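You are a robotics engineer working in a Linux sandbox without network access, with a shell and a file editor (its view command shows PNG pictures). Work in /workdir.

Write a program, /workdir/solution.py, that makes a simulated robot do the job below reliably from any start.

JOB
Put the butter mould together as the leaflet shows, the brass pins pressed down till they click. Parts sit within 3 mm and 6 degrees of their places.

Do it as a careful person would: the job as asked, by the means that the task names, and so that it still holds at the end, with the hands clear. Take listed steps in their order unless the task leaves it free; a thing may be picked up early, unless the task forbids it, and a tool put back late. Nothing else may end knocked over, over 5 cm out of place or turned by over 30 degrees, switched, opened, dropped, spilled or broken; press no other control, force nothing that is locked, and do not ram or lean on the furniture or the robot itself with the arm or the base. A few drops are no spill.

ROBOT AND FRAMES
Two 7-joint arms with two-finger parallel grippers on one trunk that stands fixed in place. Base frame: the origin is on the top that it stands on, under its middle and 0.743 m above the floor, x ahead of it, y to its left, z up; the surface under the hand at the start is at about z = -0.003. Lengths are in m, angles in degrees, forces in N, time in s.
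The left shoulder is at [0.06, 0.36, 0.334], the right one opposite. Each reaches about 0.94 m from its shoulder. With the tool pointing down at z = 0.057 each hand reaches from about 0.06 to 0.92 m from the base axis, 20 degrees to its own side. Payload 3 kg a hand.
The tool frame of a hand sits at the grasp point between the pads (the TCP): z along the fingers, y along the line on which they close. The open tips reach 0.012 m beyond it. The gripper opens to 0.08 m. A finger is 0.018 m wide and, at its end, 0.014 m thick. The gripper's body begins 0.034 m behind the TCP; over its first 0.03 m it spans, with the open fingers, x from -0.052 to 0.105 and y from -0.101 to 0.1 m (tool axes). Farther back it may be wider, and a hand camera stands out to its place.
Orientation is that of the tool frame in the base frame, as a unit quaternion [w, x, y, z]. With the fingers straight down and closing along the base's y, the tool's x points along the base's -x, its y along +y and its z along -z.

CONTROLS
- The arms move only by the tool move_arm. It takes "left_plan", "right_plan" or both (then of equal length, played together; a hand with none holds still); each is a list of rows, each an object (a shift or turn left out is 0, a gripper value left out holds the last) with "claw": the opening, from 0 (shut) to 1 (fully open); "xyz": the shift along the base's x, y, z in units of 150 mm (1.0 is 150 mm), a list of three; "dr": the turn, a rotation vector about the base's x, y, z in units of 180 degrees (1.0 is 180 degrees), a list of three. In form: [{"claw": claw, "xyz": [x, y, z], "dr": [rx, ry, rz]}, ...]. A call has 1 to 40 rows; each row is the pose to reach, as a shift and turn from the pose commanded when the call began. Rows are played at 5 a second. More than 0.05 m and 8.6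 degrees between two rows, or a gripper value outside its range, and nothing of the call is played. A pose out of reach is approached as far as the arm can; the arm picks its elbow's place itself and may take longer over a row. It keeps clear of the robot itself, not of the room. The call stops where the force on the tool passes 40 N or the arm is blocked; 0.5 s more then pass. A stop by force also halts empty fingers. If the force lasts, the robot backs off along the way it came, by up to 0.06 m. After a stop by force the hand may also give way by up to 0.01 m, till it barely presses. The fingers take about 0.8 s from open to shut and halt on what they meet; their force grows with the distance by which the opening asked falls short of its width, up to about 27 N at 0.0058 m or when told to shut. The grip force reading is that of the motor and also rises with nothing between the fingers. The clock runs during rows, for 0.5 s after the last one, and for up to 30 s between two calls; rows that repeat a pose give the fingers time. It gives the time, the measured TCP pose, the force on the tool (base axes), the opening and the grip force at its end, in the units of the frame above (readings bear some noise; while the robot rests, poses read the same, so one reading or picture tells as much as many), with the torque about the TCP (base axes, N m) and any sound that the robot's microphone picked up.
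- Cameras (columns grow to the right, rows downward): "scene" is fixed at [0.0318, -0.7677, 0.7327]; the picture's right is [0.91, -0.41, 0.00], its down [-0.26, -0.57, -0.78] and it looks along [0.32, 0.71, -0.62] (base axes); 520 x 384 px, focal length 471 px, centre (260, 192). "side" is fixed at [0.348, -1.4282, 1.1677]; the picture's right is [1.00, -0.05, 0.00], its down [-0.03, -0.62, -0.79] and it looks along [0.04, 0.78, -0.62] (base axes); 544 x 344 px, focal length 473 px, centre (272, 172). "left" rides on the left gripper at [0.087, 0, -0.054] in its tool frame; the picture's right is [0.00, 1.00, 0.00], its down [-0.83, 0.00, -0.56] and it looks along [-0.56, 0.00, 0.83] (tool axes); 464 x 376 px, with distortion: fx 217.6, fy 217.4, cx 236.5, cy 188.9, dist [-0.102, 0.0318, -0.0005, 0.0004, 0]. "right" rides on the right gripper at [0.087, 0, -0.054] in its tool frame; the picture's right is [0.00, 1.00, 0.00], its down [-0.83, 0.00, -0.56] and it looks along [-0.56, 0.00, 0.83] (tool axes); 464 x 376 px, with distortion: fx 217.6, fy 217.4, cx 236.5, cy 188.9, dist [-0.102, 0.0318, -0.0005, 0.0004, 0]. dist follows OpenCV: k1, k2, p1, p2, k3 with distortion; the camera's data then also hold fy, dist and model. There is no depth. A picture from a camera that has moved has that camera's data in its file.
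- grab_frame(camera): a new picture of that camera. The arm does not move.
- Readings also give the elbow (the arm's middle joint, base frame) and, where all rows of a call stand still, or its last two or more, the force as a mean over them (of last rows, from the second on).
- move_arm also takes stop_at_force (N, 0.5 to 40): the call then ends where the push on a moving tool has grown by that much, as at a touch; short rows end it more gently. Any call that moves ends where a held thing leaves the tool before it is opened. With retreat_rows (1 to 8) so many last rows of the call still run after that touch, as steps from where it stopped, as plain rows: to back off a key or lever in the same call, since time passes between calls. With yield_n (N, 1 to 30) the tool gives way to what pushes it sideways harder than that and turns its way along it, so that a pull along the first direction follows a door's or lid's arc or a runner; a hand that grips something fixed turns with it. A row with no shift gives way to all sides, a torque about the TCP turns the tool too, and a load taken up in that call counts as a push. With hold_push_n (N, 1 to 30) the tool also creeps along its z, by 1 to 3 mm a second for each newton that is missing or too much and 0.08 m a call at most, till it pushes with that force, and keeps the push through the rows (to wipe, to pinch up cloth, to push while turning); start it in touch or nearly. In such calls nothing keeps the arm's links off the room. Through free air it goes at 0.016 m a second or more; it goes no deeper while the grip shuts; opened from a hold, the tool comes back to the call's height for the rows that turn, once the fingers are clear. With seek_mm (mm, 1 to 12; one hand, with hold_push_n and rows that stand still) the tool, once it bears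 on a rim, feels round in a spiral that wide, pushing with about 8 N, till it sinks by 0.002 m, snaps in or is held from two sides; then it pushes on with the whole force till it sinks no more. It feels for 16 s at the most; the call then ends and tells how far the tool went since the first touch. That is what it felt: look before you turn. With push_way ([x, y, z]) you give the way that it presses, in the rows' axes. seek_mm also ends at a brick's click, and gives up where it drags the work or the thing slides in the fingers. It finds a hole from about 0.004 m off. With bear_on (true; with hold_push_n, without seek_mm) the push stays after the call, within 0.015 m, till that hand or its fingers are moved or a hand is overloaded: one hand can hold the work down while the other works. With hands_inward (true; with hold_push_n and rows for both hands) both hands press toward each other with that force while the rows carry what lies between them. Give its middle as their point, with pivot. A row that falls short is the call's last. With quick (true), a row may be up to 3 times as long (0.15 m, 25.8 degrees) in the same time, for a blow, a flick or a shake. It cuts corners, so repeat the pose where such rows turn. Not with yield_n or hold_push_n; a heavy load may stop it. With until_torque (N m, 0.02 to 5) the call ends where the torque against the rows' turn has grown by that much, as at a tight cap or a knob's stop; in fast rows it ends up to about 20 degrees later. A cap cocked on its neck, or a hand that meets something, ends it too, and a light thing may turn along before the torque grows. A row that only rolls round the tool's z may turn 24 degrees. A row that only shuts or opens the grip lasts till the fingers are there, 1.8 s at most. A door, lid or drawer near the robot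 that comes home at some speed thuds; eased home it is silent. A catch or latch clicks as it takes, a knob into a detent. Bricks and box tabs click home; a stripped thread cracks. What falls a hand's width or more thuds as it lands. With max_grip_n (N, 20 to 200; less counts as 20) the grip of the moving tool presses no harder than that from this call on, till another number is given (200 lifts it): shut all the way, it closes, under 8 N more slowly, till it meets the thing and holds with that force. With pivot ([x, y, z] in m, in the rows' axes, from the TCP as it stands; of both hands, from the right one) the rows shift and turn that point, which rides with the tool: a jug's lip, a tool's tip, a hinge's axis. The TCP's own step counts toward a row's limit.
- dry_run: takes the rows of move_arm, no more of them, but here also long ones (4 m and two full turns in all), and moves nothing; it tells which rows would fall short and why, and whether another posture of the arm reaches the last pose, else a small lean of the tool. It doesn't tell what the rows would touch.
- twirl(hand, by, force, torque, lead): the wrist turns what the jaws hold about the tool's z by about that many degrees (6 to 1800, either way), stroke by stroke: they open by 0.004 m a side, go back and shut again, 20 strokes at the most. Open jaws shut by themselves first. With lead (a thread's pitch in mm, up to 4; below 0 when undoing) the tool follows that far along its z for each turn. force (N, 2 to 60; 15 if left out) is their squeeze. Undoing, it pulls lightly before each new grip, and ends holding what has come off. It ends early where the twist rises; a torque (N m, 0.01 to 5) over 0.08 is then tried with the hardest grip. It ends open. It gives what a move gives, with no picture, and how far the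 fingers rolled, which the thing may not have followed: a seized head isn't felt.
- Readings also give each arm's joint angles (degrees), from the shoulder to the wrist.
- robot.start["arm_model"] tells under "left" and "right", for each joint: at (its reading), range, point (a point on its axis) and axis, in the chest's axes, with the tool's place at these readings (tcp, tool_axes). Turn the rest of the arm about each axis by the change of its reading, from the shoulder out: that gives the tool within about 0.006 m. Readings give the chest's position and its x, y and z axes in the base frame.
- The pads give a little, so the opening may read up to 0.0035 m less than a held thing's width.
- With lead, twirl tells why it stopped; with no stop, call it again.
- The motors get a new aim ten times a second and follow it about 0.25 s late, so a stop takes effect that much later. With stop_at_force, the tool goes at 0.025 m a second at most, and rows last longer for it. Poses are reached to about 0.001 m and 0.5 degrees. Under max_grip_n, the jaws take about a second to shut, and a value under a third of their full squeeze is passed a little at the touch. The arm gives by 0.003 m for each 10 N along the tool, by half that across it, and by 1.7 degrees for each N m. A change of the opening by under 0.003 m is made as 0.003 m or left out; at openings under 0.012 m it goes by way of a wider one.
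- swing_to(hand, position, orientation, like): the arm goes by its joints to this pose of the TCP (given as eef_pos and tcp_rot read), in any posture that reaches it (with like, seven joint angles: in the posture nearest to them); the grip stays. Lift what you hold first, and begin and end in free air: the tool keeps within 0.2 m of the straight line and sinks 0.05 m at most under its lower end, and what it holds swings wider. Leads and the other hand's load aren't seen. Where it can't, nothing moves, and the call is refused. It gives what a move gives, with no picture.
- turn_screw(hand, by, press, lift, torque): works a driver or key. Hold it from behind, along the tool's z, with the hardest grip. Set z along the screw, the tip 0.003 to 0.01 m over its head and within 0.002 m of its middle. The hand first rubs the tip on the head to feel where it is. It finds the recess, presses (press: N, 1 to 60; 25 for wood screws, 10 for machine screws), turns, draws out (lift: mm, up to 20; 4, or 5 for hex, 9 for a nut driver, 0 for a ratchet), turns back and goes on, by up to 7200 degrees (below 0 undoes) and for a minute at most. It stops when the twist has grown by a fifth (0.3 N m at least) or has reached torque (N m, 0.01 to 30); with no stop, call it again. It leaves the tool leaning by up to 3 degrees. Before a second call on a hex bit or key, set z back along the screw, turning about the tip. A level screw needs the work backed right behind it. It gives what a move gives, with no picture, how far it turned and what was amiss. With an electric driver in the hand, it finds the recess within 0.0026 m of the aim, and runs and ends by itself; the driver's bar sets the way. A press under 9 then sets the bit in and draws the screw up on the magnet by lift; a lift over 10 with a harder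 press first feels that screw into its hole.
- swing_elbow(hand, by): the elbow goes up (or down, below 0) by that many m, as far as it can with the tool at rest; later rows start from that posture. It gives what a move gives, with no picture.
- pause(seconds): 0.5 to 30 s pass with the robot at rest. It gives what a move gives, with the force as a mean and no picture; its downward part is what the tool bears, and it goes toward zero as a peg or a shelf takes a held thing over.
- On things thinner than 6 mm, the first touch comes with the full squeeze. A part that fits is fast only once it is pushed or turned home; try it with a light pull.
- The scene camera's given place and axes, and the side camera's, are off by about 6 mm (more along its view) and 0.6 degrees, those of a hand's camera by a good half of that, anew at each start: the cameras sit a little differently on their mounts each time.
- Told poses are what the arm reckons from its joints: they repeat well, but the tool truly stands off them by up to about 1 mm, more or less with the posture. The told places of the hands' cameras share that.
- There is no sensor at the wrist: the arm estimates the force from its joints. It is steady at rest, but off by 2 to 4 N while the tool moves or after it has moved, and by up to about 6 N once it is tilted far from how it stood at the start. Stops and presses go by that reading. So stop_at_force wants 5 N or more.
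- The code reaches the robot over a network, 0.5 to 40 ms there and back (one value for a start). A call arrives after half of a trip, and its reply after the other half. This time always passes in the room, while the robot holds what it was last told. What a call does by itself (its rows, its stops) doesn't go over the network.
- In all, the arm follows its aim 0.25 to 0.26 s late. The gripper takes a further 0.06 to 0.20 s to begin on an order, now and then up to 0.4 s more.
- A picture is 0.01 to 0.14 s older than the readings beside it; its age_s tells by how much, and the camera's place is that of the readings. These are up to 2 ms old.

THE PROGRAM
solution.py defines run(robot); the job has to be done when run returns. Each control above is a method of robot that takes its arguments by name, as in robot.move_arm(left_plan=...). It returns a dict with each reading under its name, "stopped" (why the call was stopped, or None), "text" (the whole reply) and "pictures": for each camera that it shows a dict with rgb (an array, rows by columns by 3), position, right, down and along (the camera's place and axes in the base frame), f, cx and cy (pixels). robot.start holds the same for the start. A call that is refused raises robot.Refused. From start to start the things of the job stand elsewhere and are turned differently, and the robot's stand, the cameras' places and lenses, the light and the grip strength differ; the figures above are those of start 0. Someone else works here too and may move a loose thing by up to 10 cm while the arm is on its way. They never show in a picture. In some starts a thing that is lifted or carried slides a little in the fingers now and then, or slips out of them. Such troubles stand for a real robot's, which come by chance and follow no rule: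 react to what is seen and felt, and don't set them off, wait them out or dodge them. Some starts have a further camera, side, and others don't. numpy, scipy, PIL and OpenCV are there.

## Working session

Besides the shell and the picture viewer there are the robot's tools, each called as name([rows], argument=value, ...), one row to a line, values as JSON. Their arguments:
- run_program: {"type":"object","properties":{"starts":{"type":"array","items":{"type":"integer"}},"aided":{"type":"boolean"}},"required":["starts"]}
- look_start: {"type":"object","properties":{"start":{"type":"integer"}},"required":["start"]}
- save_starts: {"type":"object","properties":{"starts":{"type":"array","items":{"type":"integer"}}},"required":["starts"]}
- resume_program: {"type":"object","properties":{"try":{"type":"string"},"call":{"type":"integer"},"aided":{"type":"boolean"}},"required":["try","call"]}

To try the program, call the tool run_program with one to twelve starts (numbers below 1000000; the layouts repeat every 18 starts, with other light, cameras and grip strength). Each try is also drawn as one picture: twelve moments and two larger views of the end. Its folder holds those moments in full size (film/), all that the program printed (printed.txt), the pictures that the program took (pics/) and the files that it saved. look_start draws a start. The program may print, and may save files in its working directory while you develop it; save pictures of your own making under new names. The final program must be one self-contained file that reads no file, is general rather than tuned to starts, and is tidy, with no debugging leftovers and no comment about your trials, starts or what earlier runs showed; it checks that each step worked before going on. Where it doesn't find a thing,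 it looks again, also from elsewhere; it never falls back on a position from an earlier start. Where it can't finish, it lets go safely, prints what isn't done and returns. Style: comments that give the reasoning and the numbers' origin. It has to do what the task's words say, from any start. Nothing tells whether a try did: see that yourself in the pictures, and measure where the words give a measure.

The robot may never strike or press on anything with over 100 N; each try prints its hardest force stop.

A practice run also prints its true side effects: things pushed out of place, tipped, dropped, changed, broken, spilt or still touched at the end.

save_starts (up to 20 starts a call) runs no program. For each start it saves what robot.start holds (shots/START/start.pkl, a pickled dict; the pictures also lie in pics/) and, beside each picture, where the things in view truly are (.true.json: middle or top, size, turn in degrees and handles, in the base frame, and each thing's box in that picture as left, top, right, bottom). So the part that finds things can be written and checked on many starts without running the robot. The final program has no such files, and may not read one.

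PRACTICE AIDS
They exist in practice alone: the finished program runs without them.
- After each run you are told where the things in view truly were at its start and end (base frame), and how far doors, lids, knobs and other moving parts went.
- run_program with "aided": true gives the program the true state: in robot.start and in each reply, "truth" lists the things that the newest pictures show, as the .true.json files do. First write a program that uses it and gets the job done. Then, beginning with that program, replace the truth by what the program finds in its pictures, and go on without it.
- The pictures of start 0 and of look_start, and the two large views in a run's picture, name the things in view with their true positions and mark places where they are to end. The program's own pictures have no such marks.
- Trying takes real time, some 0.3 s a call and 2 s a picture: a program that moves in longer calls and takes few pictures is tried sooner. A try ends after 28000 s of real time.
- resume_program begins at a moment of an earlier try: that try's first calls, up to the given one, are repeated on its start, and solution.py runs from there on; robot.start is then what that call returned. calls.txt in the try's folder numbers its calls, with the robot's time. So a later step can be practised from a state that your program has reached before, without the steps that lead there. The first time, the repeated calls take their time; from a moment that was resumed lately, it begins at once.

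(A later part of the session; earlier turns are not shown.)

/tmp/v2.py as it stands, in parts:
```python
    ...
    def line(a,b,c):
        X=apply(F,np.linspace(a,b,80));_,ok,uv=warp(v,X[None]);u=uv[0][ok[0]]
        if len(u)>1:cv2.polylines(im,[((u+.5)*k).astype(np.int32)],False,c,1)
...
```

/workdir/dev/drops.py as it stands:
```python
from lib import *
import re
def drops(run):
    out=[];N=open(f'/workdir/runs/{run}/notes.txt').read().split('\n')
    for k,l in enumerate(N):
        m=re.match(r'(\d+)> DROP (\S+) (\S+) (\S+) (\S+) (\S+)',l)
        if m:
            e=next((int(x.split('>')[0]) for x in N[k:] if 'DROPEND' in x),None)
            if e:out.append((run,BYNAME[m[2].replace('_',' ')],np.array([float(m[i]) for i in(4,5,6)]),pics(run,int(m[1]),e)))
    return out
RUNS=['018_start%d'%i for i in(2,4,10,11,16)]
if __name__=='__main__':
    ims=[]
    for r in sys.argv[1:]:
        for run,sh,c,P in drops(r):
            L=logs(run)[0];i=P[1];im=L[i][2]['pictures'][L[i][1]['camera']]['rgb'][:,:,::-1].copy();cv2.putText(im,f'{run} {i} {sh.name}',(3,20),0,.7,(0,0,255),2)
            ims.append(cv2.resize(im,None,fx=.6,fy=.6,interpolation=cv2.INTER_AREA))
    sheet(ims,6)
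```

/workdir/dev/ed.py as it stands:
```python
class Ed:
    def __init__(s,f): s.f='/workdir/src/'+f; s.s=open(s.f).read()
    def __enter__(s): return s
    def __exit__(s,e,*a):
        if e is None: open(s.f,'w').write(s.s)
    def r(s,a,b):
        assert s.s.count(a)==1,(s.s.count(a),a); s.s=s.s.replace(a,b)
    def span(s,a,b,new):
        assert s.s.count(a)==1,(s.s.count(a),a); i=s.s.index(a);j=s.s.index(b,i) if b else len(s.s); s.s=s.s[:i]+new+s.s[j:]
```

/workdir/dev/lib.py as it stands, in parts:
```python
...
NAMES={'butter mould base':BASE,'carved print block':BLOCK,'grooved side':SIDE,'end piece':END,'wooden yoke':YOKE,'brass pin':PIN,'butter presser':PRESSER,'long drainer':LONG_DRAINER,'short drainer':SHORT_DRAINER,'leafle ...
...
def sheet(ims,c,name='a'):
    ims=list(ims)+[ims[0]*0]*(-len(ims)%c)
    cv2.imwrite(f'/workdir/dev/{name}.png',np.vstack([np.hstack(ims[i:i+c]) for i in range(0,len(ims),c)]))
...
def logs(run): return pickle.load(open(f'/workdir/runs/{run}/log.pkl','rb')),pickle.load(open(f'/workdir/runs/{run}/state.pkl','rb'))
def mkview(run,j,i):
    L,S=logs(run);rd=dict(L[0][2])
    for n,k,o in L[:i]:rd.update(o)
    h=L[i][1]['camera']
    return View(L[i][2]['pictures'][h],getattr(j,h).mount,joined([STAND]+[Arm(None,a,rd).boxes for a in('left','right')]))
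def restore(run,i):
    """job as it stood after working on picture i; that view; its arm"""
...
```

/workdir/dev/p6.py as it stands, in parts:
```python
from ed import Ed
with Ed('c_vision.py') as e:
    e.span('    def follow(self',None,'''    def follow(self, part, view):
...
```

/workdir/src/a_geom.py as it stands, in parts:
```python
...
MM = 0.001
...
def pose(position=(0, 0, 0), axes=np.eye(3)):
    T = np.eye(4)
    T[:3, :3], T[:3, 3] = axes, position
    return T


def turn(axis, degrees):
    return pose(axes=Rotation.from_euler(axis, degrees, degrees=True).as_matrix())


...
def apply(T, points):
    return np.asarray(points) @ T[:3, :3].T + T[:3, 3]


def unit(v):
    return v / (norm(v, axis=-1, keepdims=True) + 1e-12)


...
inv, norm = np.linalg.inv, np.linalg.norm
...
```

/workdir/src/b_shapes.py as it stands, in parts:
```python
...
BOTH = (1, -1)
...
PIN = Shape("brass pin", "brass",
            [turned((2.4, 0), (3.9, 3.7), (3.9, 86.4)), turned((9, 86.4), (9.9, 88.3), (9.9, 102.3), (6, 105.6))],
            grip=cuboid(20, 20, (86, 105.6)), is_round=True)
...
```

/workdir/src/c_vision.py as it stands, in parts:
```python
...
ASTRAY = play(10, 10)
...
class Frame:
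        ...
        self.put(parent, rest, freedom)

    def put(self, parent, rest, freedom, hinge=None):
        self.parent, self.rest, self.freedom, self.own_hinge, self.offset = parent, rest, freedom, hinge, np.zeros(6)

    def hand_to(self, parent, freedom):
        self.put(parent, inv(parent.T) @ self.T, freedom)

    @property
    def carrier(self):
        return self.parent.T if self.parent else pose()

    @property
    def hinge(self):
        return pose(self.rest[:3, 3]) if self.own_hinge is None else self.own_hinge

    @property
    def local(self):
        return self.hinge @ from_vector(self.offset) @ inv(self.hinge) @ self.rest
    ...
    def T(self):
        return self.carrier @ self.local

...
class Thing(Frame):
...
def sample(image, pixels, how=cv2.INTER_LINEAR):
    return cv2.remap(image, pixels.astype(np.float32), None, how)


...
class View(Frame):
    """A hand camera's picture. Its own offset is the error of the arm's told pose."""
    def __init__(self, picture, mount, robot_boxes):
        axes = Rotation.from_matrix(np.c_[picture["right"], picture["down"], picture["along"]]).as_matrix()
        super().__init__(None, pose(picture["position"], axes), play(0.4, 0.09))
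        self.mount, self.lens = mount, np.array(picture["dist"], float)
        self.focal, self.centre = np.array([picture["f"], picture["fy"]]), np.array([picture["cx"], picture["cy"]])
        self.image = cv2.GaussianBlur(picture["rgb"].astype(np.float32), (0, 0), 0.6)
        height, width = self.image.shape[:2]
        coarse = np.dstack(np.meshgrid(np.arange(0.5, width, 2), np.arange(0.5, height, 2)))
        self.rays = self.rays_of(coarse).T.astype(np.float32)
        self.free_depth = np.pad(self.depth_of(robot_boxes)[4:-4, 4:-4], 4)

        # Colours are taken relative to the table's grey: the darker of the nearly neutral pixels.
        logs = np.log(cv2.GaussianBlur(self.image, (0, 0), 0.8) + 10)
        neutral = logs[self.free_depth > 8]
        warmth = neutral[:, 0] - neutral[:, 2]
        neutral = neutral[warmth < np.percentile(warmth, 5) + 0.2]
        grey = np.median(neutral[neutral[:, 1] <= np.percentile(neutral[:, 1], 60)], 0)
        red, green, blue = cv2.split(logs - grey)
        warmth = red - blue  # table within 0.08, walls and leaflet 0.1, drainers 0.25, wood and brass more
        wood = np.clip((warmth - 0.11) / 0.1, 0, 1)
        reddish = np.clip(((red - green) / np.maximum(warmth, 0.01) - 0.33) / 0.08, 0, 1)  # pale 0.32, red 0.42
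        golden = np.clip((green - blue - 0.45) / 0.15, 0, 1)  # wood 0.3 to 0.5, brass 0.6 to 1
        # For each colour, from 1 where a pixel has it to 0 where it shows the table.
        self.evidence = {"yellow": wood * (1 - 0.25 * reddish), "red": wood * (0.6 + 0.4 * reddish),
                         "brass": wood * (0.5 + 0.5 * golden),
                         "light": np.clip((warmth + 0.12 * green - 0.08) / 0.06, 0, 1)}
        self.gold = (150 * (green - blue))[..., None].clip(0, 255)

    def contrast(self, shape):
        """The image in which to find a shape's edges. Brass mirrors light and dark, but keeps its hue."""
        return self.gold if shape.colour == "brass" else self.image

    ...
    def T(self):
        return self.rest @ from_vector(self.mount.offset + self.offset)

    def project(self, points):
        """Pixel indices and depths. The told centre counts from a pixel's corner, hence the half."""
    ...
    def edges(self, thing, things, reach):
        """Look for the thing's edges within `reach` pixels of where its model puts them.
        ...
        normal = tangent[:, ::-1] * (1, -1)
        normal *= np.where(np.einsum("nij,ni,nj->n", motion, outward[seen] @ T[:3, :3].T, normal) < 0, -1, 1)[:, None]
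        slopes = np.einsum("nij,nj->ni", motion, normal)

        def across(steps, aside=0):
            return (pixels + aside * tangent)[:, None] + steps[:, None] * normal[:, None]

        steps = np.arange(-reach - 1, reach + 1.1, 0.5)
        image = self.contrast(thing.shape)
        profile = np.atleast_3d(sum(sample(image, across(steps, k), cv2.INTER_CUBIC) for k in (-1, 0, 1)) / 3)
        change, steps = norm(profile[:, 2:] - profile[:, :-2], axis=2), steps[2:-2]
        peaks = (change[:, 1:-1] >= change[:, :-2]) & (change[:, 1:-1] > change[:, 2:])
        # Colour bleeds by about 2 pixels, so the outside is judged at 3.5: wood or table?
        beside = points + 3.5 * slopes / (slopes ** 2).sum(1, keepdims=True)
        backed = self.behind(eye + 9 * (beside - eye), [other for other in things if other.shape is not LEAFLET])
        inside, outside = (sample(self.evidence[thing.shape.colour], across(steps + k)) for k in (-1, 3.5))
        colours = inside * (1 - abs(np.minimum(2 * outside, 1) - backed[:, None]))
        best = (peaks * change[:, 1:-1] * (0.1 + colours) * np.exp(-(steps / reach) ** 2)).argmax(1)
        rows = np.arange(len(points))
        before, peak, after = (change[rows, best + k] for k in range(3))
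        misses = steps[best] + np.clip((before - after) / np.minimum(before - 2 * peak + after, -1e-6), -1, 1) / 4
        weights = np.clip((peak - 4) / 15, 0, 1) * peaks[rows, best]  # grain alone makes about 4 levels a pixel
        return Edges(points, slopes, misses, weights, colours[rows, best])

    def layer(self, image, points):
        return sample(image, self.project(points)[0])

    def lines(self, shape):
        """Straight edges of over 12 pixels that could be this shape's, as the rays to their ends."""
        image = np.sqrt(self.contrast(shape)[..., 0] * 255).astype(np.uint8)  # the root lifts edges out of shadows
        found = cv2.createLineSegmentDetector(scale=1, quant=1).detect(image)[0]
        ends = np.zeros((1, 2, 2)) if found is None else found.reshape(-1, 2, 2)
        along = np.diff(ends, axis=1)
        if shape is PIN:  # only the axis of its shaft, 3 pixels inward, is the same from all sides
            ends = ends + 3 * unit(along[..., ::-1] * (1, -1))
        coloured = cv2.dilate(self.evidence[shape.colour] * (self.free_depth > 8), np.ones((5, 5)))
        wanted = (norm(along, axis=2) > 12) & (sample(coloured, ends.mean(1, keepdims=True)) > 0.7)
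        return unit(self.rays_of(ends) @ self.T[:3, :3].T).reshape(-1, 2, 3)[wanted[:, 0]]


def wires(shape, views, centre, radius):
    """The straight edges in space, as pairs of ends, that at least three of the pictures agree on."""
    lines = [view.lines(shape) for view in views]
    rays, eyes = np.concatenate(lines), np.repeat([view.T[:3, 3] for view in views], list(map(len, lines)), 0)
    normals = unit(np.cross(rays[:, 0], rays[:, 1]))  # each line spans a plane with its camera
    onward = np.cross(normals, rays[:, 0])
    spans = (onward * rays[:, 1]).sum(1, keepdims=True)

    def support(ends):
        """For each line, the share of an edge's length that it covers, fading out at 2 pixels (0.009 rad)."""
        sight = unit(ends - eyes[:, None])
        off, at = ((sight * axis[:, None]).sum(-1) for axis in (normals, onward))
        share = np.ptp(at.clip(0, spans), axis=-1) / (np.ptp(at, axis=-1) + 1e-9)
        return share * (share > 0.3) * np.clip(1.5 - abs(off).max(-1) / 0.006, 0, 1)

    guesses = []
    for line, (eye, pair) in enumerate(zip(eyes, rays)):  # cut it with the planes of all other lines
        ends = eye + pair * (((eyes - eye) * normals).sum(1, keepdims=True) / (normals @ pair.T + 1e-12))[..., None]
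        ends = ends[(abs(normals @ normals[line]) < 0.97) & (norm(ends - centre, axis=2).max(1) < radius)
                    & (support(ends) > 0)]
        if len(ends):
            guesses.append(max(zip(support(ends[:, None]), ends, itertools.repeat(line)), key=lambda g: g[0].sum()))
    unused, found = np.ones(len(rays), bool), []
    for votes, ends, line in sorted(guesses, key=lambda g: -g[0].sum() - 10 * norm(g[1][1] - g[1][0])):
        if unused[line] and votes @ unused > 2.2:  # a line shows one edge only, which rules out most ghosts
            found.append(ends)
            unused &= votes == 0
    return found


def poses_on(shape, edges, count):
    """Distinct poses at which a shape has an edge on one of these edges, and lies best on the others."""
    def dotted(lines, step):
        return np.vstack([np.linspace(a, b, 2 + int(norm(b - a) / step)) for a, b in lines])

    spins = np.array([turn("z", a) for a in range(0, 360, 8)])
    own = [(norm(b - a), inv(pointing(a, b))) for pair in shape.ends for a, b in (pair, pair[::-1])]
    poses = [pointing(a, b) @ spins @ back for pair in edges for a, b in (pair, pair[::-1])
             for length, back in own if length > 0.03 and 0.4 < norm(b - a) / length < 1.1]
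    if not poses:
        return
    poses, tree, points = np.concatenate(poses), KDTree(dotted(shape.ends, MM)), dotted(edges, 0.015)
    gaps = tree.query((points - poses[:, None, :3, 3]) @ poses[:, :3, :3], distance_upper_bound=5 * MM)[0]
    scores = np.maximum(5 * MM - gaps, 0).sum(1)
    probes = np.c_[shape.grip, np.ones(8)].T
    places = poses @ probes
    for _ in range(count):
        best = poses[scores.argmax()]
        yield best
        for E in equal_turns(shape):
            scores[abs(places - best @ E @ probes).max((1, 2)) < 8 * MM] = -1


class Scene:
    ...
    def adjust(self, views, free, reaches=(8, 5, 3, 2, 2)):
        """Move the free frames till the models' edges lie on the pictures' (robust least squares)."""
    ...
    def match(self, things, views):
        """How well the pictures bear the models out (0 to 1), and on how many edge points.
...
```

View /workdir/dev/a.png

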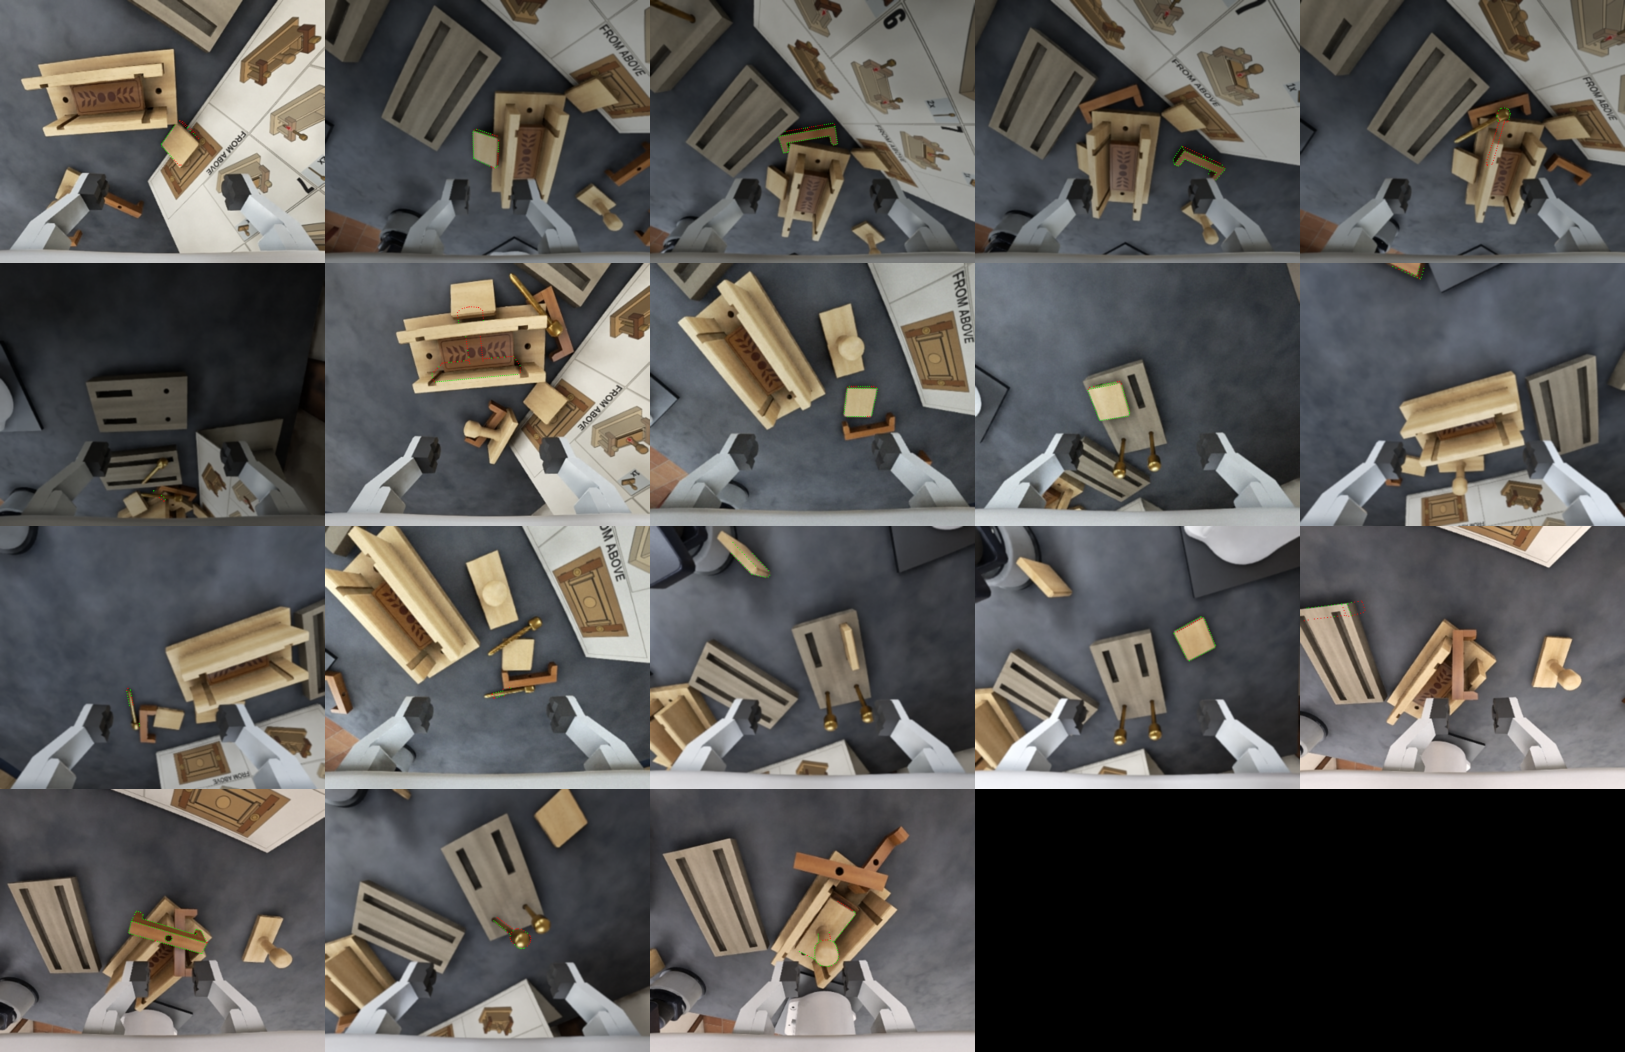

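```bash
cd /workdir/dev && cat > q4.py <<'EOF'
from drops import *
D={(d[0][9:],d[3][0]):d for r in RUNS for d in drops(r)};ims=[]
for a in sys.argv[1:]:
    r,i=a.split(':');run,sh,c,P=D[r,int(i)];j,_,_=restore(run,P[-1]);sc=j.scene;V=[mkview(run,j,i) for i in P]
    W=wires(sh,V,c,.3);print(a,len(P),[len(v.lines(sh)) for v in V],len(W))
    tr=[t for i in P for t in logs(run)[0][i][2]['truth'] if NAMES[t['name']] is sh and t['tilt']>10];m=np.array(min(tr,key=lambda t:norm(t['centre']-c))['centre'])
    for v in (V+V)[:6]:
        im=v.contrast(sh);im=cv2.resize(np.broadcast_to(im,v.image.shape)[:,:,::-1].clip(0,255).astype(np.uint8),None,fx=2,fy=2)
        for e in v.lines(sh):cv2.line(im,*np.round((v.project(e+v.T[:3,3])[0]+.5)*2).astype(int),(255,0,0),1)
        for e in W:cv2.line(im,*np.round((v.project(e)[0]+.5)*2).astype(int),(0,255,0),1)
        ims.append(cv2.getRectSubPix(im,(300,300),tuple(v.project(m[None])[0][0]*2)))
sheet(ims,6)
EOF
python q4.py 2:326 4:317 16:328 11:276 16:241
```

```text
2:326 6 [17, 21, 28, 28, 15, 21] 14
4:317 6 [14, 27, 15, 19, 17, 23] 13
16:328 6 [26, 17, 23, 26, 20, 24] 16
11:276 6 [110, 74, 107, 96, 107, 135] 77
16:241 6 [82, 94, 81, 86, 87, 83] 67
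```

View /workdir/dev/a.png

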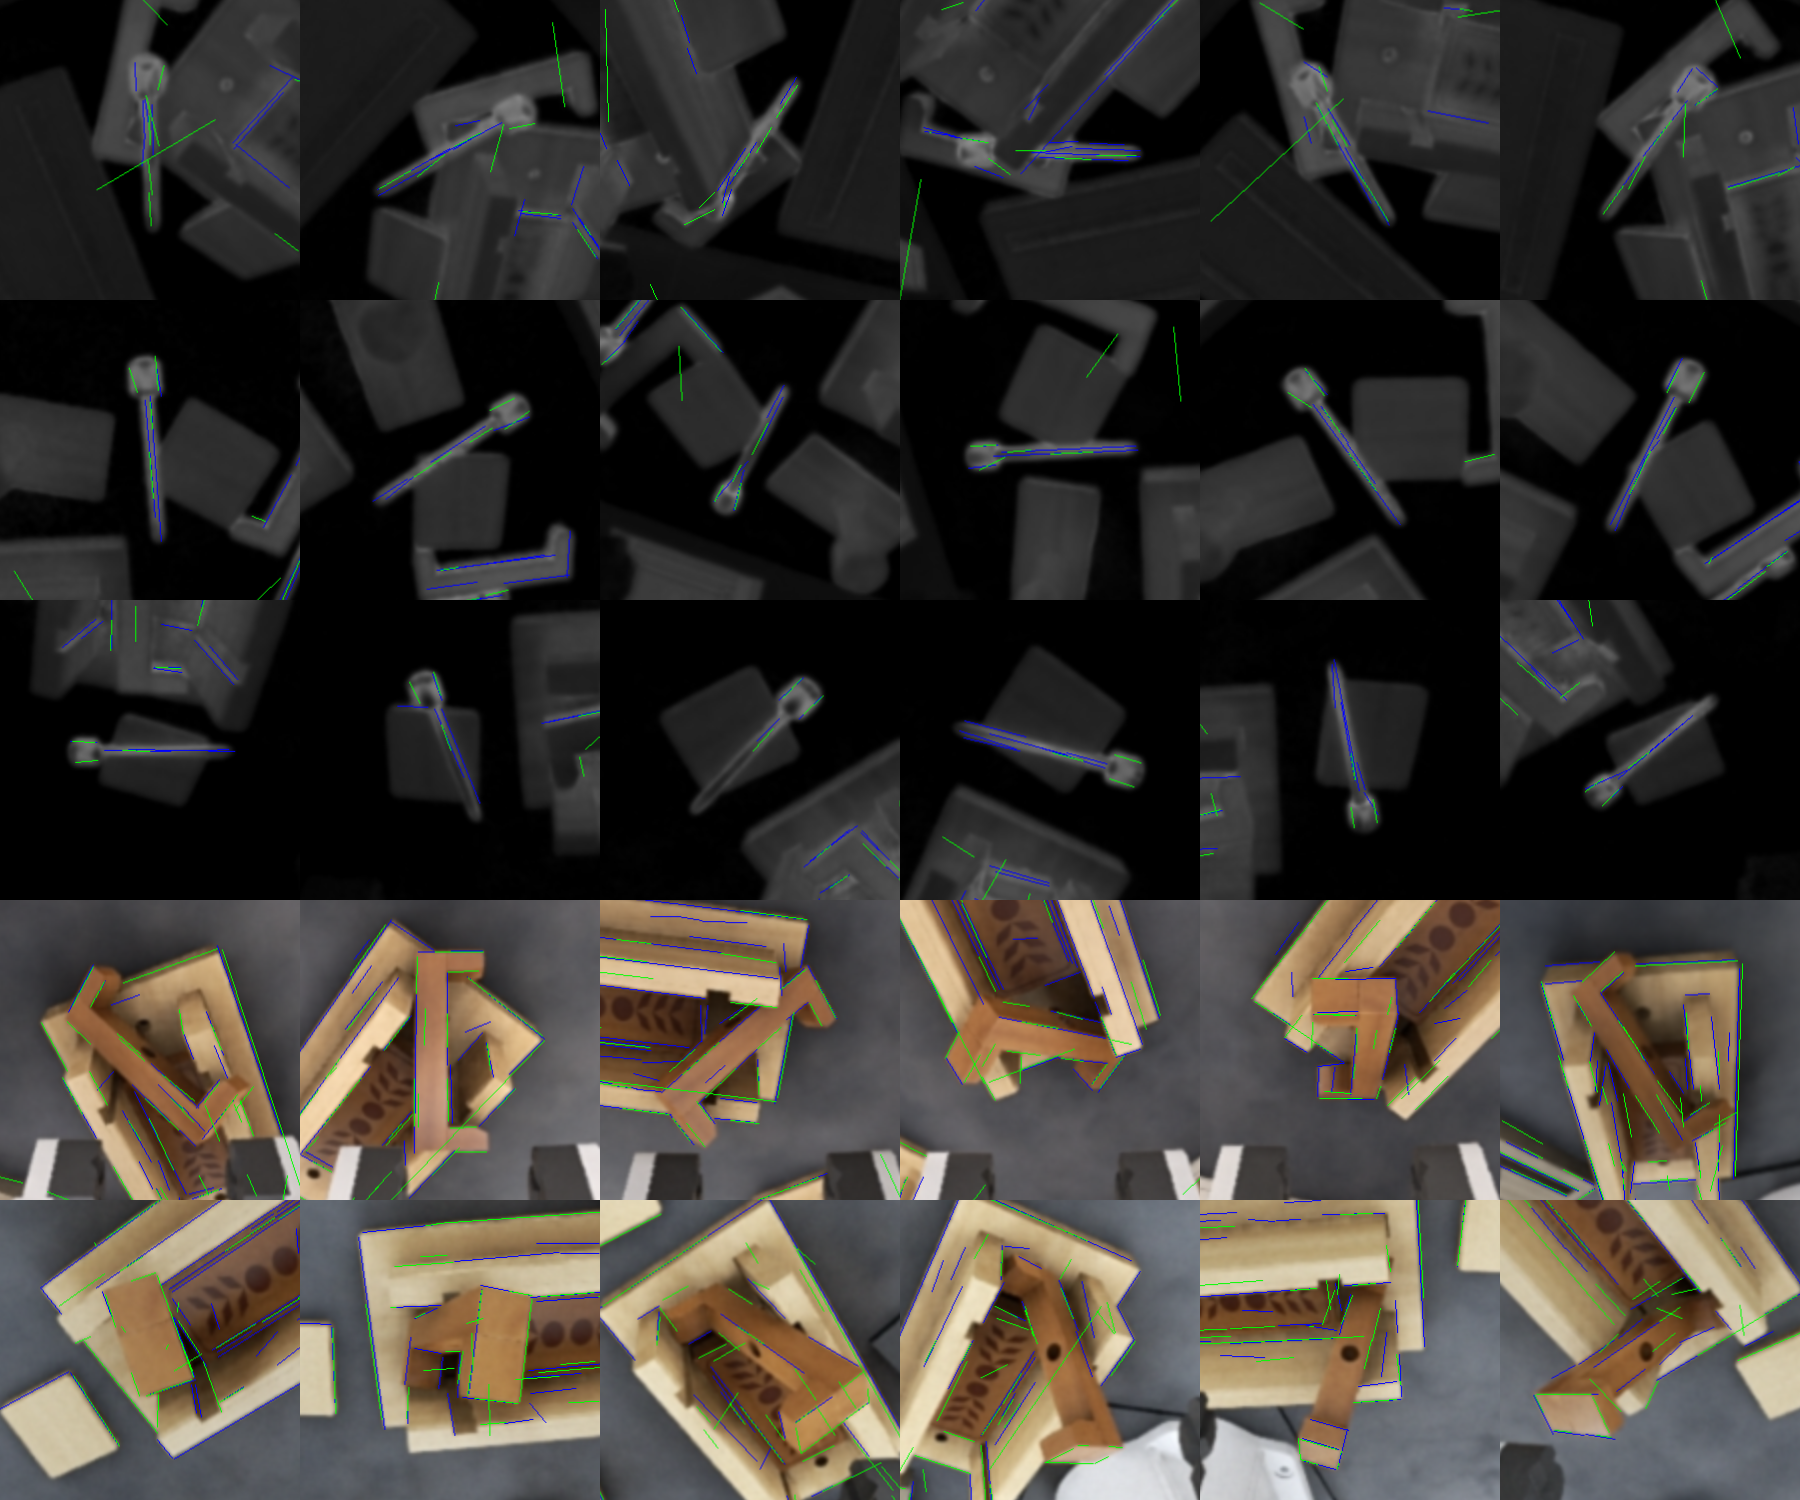

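```bash
cd /workdir/dev && python - <<'EOF'
from ed import Ed
with Ed('c_vision.py') as e:
    e.span('''        image = np.sqrt(self.contrast''','''        along = np.diff(ends''','''        detector = cv2.createLineSegmentDetector(scale=1, quant=1)
        images = [self.gold] + [np.sqrt(self.image[..., 0] * 255)] * (shape is not PIN)  # the root lightens shadows
        found = [detector.detect(image.astype(np.uint8))[0] for image in images] + [np.zeros(4)]
        ends = np.concatenate([each.reshape(-1, 2, 2) for each in found if each is not None])
''')
    e.span('''    rays, eyes = np.concatenate(lines)''','''def poses_on''','''    in_view = np.repeat(np.eye(len(views)), list(map(len, lines)), 0)
    rays, eyes = np.concatenate(lines), in_view @ [view.T[:3, 3] for view in views]
    normals = unit(np.cross(rays[:, 0], rays[:, 1]))  # each line spans a plane with its camera

    def support(ends, k):
        """The share of an edge's length that line k covers, fading out at 2 pixels (0.009 rad) beside it."""
        a, b = np.moveaxis(unit(ends - eyes[k, None]), 1, 0)
        off = abs(rays[k] @ unit(np.cross(a, b))[..., None]).max((1, 2), initial=0)
        at = ((rays[k] - a[:, None]) @ (b - a)[..., None])[..., 0] / (((b - a) ** 2).sum(1, keepdims=True) + 1e-12)
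        return abs(at.clip(0, 1) @ BOTH) * np.clip(1.5 - off / 0.006, 0, 1)

    def votes(shares):
        return np.minimum(shares @ in_view, 1).sum(-1)

    guesses, offsets = [], (eyes * normals).sum(1)
    for line, (eye, pair) in enumerate(zip(eyes, rays)):  # cut it with the planes of all other lines
        ends = eye + pair * ((offsets - normals @ eye)[:, None] / (normals @ pair.T + 1e-12))[..., None]
        k = np.flatnonzero((abs(normals @ normals[line]) < 0.97) & (norm(ends - centre, axis=2).max(1) < radius))
        ends = ends[k[support(ends[k], k) > 0.4]]
        if len(ends):
            shares = np.zeros((len(ends), len(rays)))
            guess, k = np.nonzero(abs(ends.mean(1) @ normals.T - offsets) < 4 * MM)
            shares[guess, k] = support(ends[guess], k)
            best = votes(shares).argmax()
            guesses.append(((votes(shares[best]) - 2) * norm(BOTH @ ends[best]) ** 0.5, line, shares[best], ends[best]))
    unused, found = np.ones(len(rays), bool), []
    for _, line, shares, ends in sorted(guesses, reverse=True):
        if unused[line] and votes(shares * unused) > 2.2:  # a line shows one edge only, which rules out most ghosts
            found.append(ends)
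            unused &= shares == 0
    return found


''')
EOF
time python q4.py 2:326 4:317 16:328 11:276 16:241
cat > q5.py <<'EOF'
from drops import *
D={(d[0][9:],d[3][0]):d for r in RUNS for d in drops(r)}
out={}
for (r,i),(run,sh,c,P) in D.items():
    if sh is not PIN:continue
    j,_,_=restore(run,P[-1]);sc=j.scene;V=[mkview(run,j,i) for i in P]
    tr=[t for i in P for t in logs(run)[0][i][2]['truth'] if NAMES[t['name']] is sh and t['tilt']>10];t=min(tr,key=lambda t:norm(t['centre']-c))
    th=Thing(PIN,sc.table,pose(),ASTRAY);sc.things.append(th);R=[]
    for y in range(0,360,3):
        T=pose(t['centre'])@turn('z',y)@turn('y',t['tilt'])@pose((0,0,-.0528));p=apply(T,np.linspace((0,0,0),(0,0,.1),20))
        R.append((sum(v.layer(v.gold,p[None]).sum() for v in V),y,T))
    T=max(R)[2];th.put(sc.table,inv(sc.table.T)@T,ASTRAY);sc.adjust(V,[th],(4,3,2));out[run,i]=th.T
    s=''
    for name,f in(('gold',lambda v,sh:v.gold),('rgb',lambda v,sh:v.image),('lin',lambda v,sh:2*(v.image[...,1:2]-v.image[...,2:])),('blue',lambda v,sh:np.dstack([v.gold,v.image[...,2]]))):
        View.contrast=f;E=[v.edges(th,sc.things,3) for v in V];m,w,cl=(np.concatenate([getattr(e,k) for e in E]) for k in('misses','weights','colours'))
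        s+=' | %s %s w%.2f c%.2f m%.2f'%(name,np.percentile(m,(20,50,80)).round(1),np.minimum(3*w,1).mean(),cl.mean(),sc.match([th],V)[0])
    View.contrast=lambda v,sh:v.gold
    print(r,i,s)
EOF
python q5.py
```

```text
2:326 6 [18, 21, 31, 26, 15, 18] 12
4:317 6 [21, 27, 18, 21, 15, 24] 11
16:328 6 [27, 17, 21, 30, 20, 24] 17
11:276 6 [191, 132, 180, 169, 173, 223] 85
16:241 6 [142, 165, 151, 155, 143, 137] 75
2 326  | gold [-1.2  0.1  1.4] w0.82 c0.42 m0.26 | rgb [-2.  -0.5  0.8] w0.80 c0.39 m0.21 | lin [-1.6 -0.4  0.9] w0.73 c0.40 m0.22 | blue [-1.7 -0.3  0.7] w0.85 c0.43 m0.28
2 367  | gold [-0.9  0.3  0.9] w0.84 c0.67 m0.40 | rgb [-2.1 -1.1  0.5] w0.87 c0.63 m0.22 | lin [-1.1 -0.4  1.2] w0.71 c0.67 m0.27 | blue [-1.4 -0.3  0.6] w0.88 c0.66 m0.34
4 277  | gold [-2.  -0.2  1.2] w0.52 c0.32 m0.13 | rgb [-2.  -0.5  0.9] w0.64 c0.33 m0.11 | lin [-1.5 -0.2  1. ] w0.52 c0.35 m0.13 | blue [-1.6 -0.3  1. ] w0.57 c0.33 m0.16
4 317  | gold [-0.6  0.2  0.8] w1.00 c0.53 m0.40 | rgb [-1.6 -0.7  0. ] w0.99 c0.53 m0.34 | lin [-1.1 -0.4  0.1] w0.96 c0.58 m0.41 | blue [-0.9 -0.2  0.6] w1.00 c0.53 m0.42
10 334  | gold [-1.3 -0.2  1.1] w0.80 c0.59 m0.25 | rgb [-2.  -0.7  0.5] w0.93 c0.56 m0.26 | lin [-1.7 -0.2  1.1] w0.77 c0.58 m0.21 | blue [-1.5 -0.5  0.5] w0.90 c0.57 m0.31
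10 372  | gold [-0.6  0.3  1.3] w0.75 c0.42 m0.24 | rgb [-1.8 -0.6  0.8] w0.86 c0.41 m0.19 | lin [-1.  -0.1  1.2] w0.75 c0.46 m0.28 | blue [-0.9  0.2  1. ] w0.80 c0.41 m0.30
11 354  | gold [-1.7 -1.1 -0.4] w0.95 c0.84 m0.31 | rgb [-1.  -0.3  0.5] w0.98 c0.61 m0.44 | lin [-1.7 -1.  -0.1] w0.76 c0.75 m0.25 | blue [-1.1 -0.5  0.2] w0.98 c0.69 m0.50
16 328  | gold [-1.6 -0.1  1.2] w0.79 c0.16 m0.09 | rgb [-1.5 -0.4  1.1] w0.87 c0.16 m0.06 | lin [-1.6 -0.1  1.2] w0.74 c0.16 m0.09 | blue [-1.4 -0.3  1.1] w0.85 c0.16 m0.09
16 366  | gold [-0.4  0.5  1.2] w0.74 c0.41 m0.25 | rgb [-1.7 -0.9  0.6] w0.84 c0.42 m0.18 | lin [-1.  -0.3  0.8] w0.71 c0.47 m0.32 | blue [-1.   0.4  1.1] w0.78 c0.42 m0.26
real	0m5.738s
user	0m5.649s
sys	0m0.303s
```

View /workdir/dev/a.png

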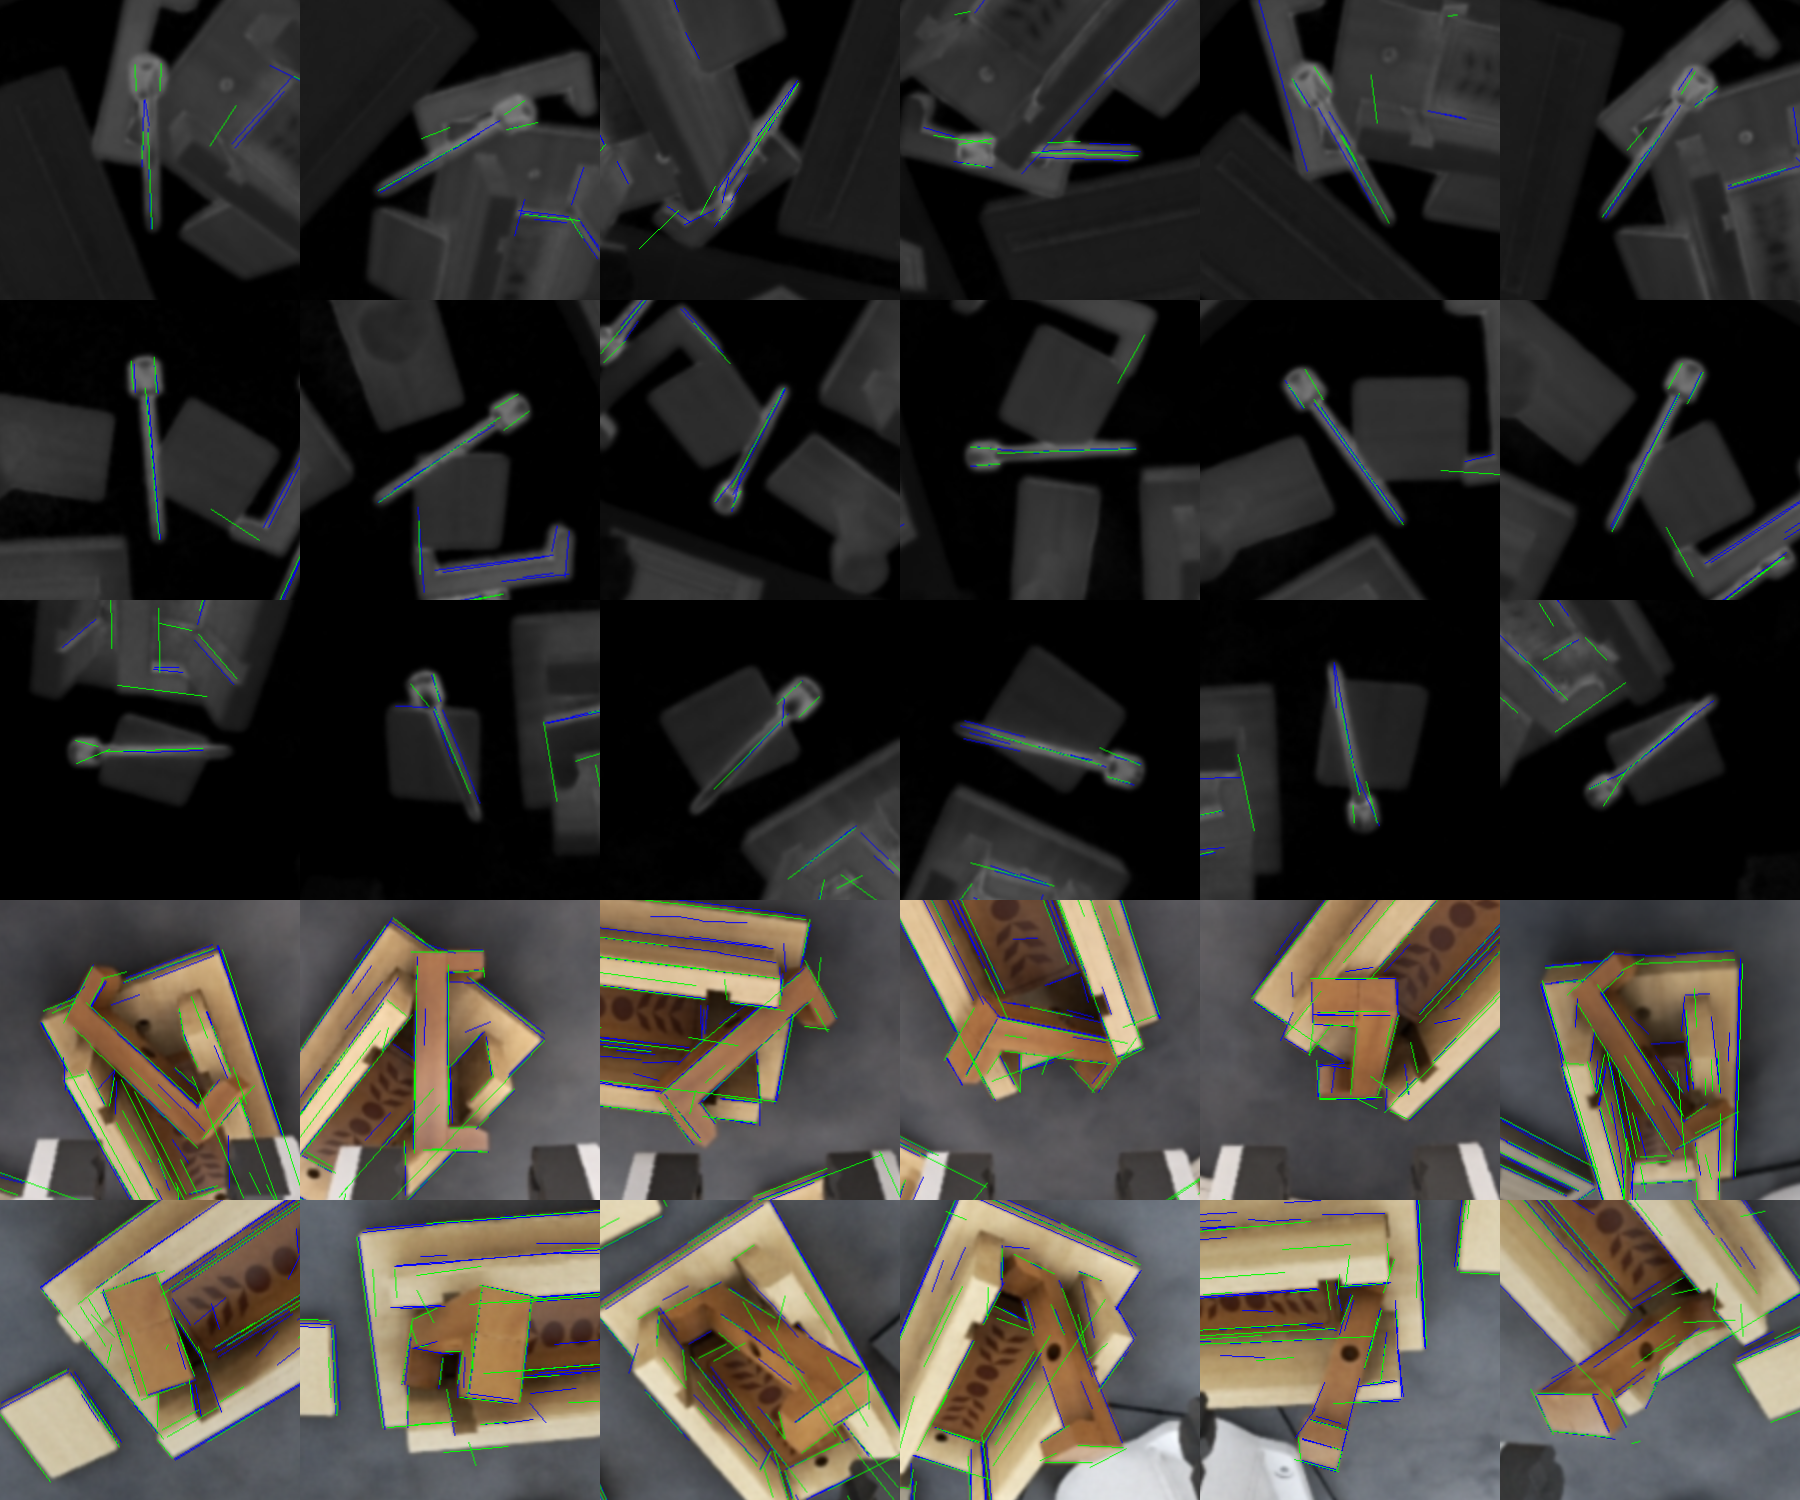

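```bash
cd /workdir/dev && python - <<'EOF'
from ed import Ed
with Ed('c_vision.py') as e:
    e.span('''        golden = np.clip((green''','''    @property
    def T(self):
        return self.rest @ from''','''        # For each colour, from 1 where a pixel has it to 0 where it shows the table.
        self.evidence = {"yellow": wood * (1 - 0.25 * reddish), "red": wood * (0.6 + 0.4 * reddish),
                         "brass": np.clip((green - blue - 0.35) / 0.2, 0, 1),  # wood 0.3 to 0.5, brass 0.55 to 1
                         "light": np.clip((warmth + 0.12 * green - 0.08) / 0.06, 0, 1)}
        self.gold = np.clip(150 * (green - blue), 0, 255)  # brass mirrors light and dark, but keeps this hue

''')
    e.r('''        image = self.contrast(thing.shape)
        profile = np.atleast_3d(sum(sample(image, across(steps, k), cv2.INTER_CUBIC) for k in (-1, 0, 1)) / 3)
''','''        image = np.dstack([self.gold, self.image[..., 2]]) if thing.shape is PIN else self.image
        profile = sum(sample(image, across(steps, k), cv2.INTER_CUBIC) for k in (-1, 0, 1)) / 3
''')
    e.r('''        best = (peaks''','''        if thing.shape is PIN:  # brass is yellower than whatever lies behind it
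            colours = inside * np.clip((sample(self.gold, across(steps - 2)) - sample(self.gold, across(steps + 3.5))) / 20, 0, 1)
        best = (peaks''')
    e.r("ends.mean(1, keepdims=True)) > 0.7)","ends.mean(1, keepdims=True)) > 0.72)")
EOF
export OMP_NUM_THREADS=1 OPENBLAS_NUM_THREADS=1; (python q2.py a 018_start{2,4,11} > s0.txt 2>&1 &  python q2.py b 018_start{10,16} > s1.txt 2>&1; wait); cat s0.txt s1.txt
```

```text
start2 163  piece 14 [4. 0. 4.] m 0.43 n284 rank19 far 0.15 [ 2.9 -0.3 -3.7  0.4]
start2 205  piece 14 [2. 0. 4.] m 0.73 n366 rank13 far 0.00 [ -0.4   1.6   0.6 -72.9]
start2 247 yoke 14 [3. 0. 4.] m 0.70 n632 rank1 far 0.23 [0.7 0.2 0.8 0.2]
start2 287 yoke 14 [3. 0. 4.] m 0.86 n608 rank37 far 0.42 [-0.3 -0.2  0.7 -1. ]
start2 326 ss pin 6 [0. 0. 4.] m 0.61 n380 rank1 far 0.40 [1.  0.9 0.5 1.9]
Traceback (most recent call last):
  File "/workdir/dev/q2.py", line 24, in <module>
    R,n,tm=search(sc,th,V,c)
           ~~~~~~^^^^^^^^^^^
  File "/workdir/dev/q2.py", line 7, in search
    gap=clearance(moved(dots,boxes_around([np.zeros((1,3))])),known).clip(0).reshape(-1,5).mean(1)
                  ~~~~~^^^^^^^^^^^^^^^^^^^^^^^^^^^^^^^^^^^^^^
  File "<string>", line 103, in moved
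IndexError: too many indices for array: array is 1-dimensional, but 2 were indexed
start10 97 d side 14 [3. 1. 5.] m 0.80 n1015 rank9 far 0.53 [-0.3 -0.1  2.4 11.5]
start10 141 d side 14 [2. 1. 5.] m 0.72 n1146 rank11 far 0.60 [-0.2 -0.9  0.7 -0.2]
start10 182  piece 14 [1. 0. 3.] m 0.87 n353 rank34 far 0.42 [-1.2 -0.4 -0.6  1.1]
start10 220  piece 14 [3. 0. 3.] m 0.84 n386 rank1 far 0.00 [  0.3   0.4   1.1 -51.9]
start10 258 yoke 14 [2. 0. 4.] m 0.85 n619 rank1 far 0.22 [ 1.4  0.1  0.4 -0.8]
start10 295 yoke 14 [3. 0. 4.] m 0.80 n764 rank12 far 0.52 [-0.3  1.   1.6  0. ]
start10 334 ss pin 6 [0. 0. 4.] m 0.09 n341 rank3 far 0.08 [-127.6 -116.5   16.2   -6.5]
018_start10 372 brass pin none
start10 413 resser 14 [3. 1. 4.] m 0.74 n632 rank7 far 0.61 [-0.3  2.2  1.7 -0.3]
start16 164  piece 14 [1. 0. 4.] m 0.85 n366 rank33 far 0.00 [-0.3  0.3  2.3  4.6]
start16 203  piece 14 [1. 0. 4.] m 0.84 n352 rank29 far 0.00 [-0.3  0.4  1.5 -0.8]
start16 241 yoke 14 [1. 0. 5.] m 0.51 n279 rank17 far 0.51 [  53.9   57.3  -37.7 -100.5]
start16 283 yoke 14 [2. 0. 6.] m 0.87 n844 rank2 far 0.59 [-0.4  0.7  0.8  0.2]
start16 328 ss pin 8 [0. 1. 5.] m 0.35 n298 rank28 far 0.27 [ 15.3 150.7  67.2  15.6]
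start16 366 ss pin 3 [0. 0. 4.] m 0.49 n358 rank0 far 0.33 [ 0.1  0.5  1.6 -0.2]
start16 406 resser 14 [2. 1. 5.] m 0.72 n636 rank19 far 0.47 [0.7 0.2 0.9 0.5]
```

```bash
cd /workdir/dev && sed -i 's/im=v.contrast(sh);/im=v.gold[...,None]*2 if sh is PIN else v.image;/; s/len(W))$/len(W),[(round(norm(e[0]-e[1])*1e3),round(e[:,2].mean()*1e3)) for e in W[:8]])/' q4.py && python q4.py 2:367 10:334 10:372 16:328 4:277
```

```text
2:367 6 [9, 6, 14, 13, 6, 14] 0 []
10:334 6 [14, 29, 22, 15, 17, 25] 11 [(34, 28), (53, 23), (27, 36), (81, 7), (16, 27), (12, 34), (77, 43), (24, -6)]
10:372 6 [6, 10, 9, 4, 10, 8] 6 [(86, 1), (36, 17), (19, 35), (14, 6), (14, 7), (19, 6)]
16:328 6 [29, 18, 22, 30, 20, 26] 17 [(64, 8), (40, 72), (48, 52), (59, 44), (39, 23), (23, 58), (16, 10), (47, 45)]
4:277 6 [22, 11, 15, 25, 20, 26] 13 [(86, -2), (97, 9), (115, 26), (30, 3), (19, 11), (82, 39), (12, 4), (35, 45)]
```

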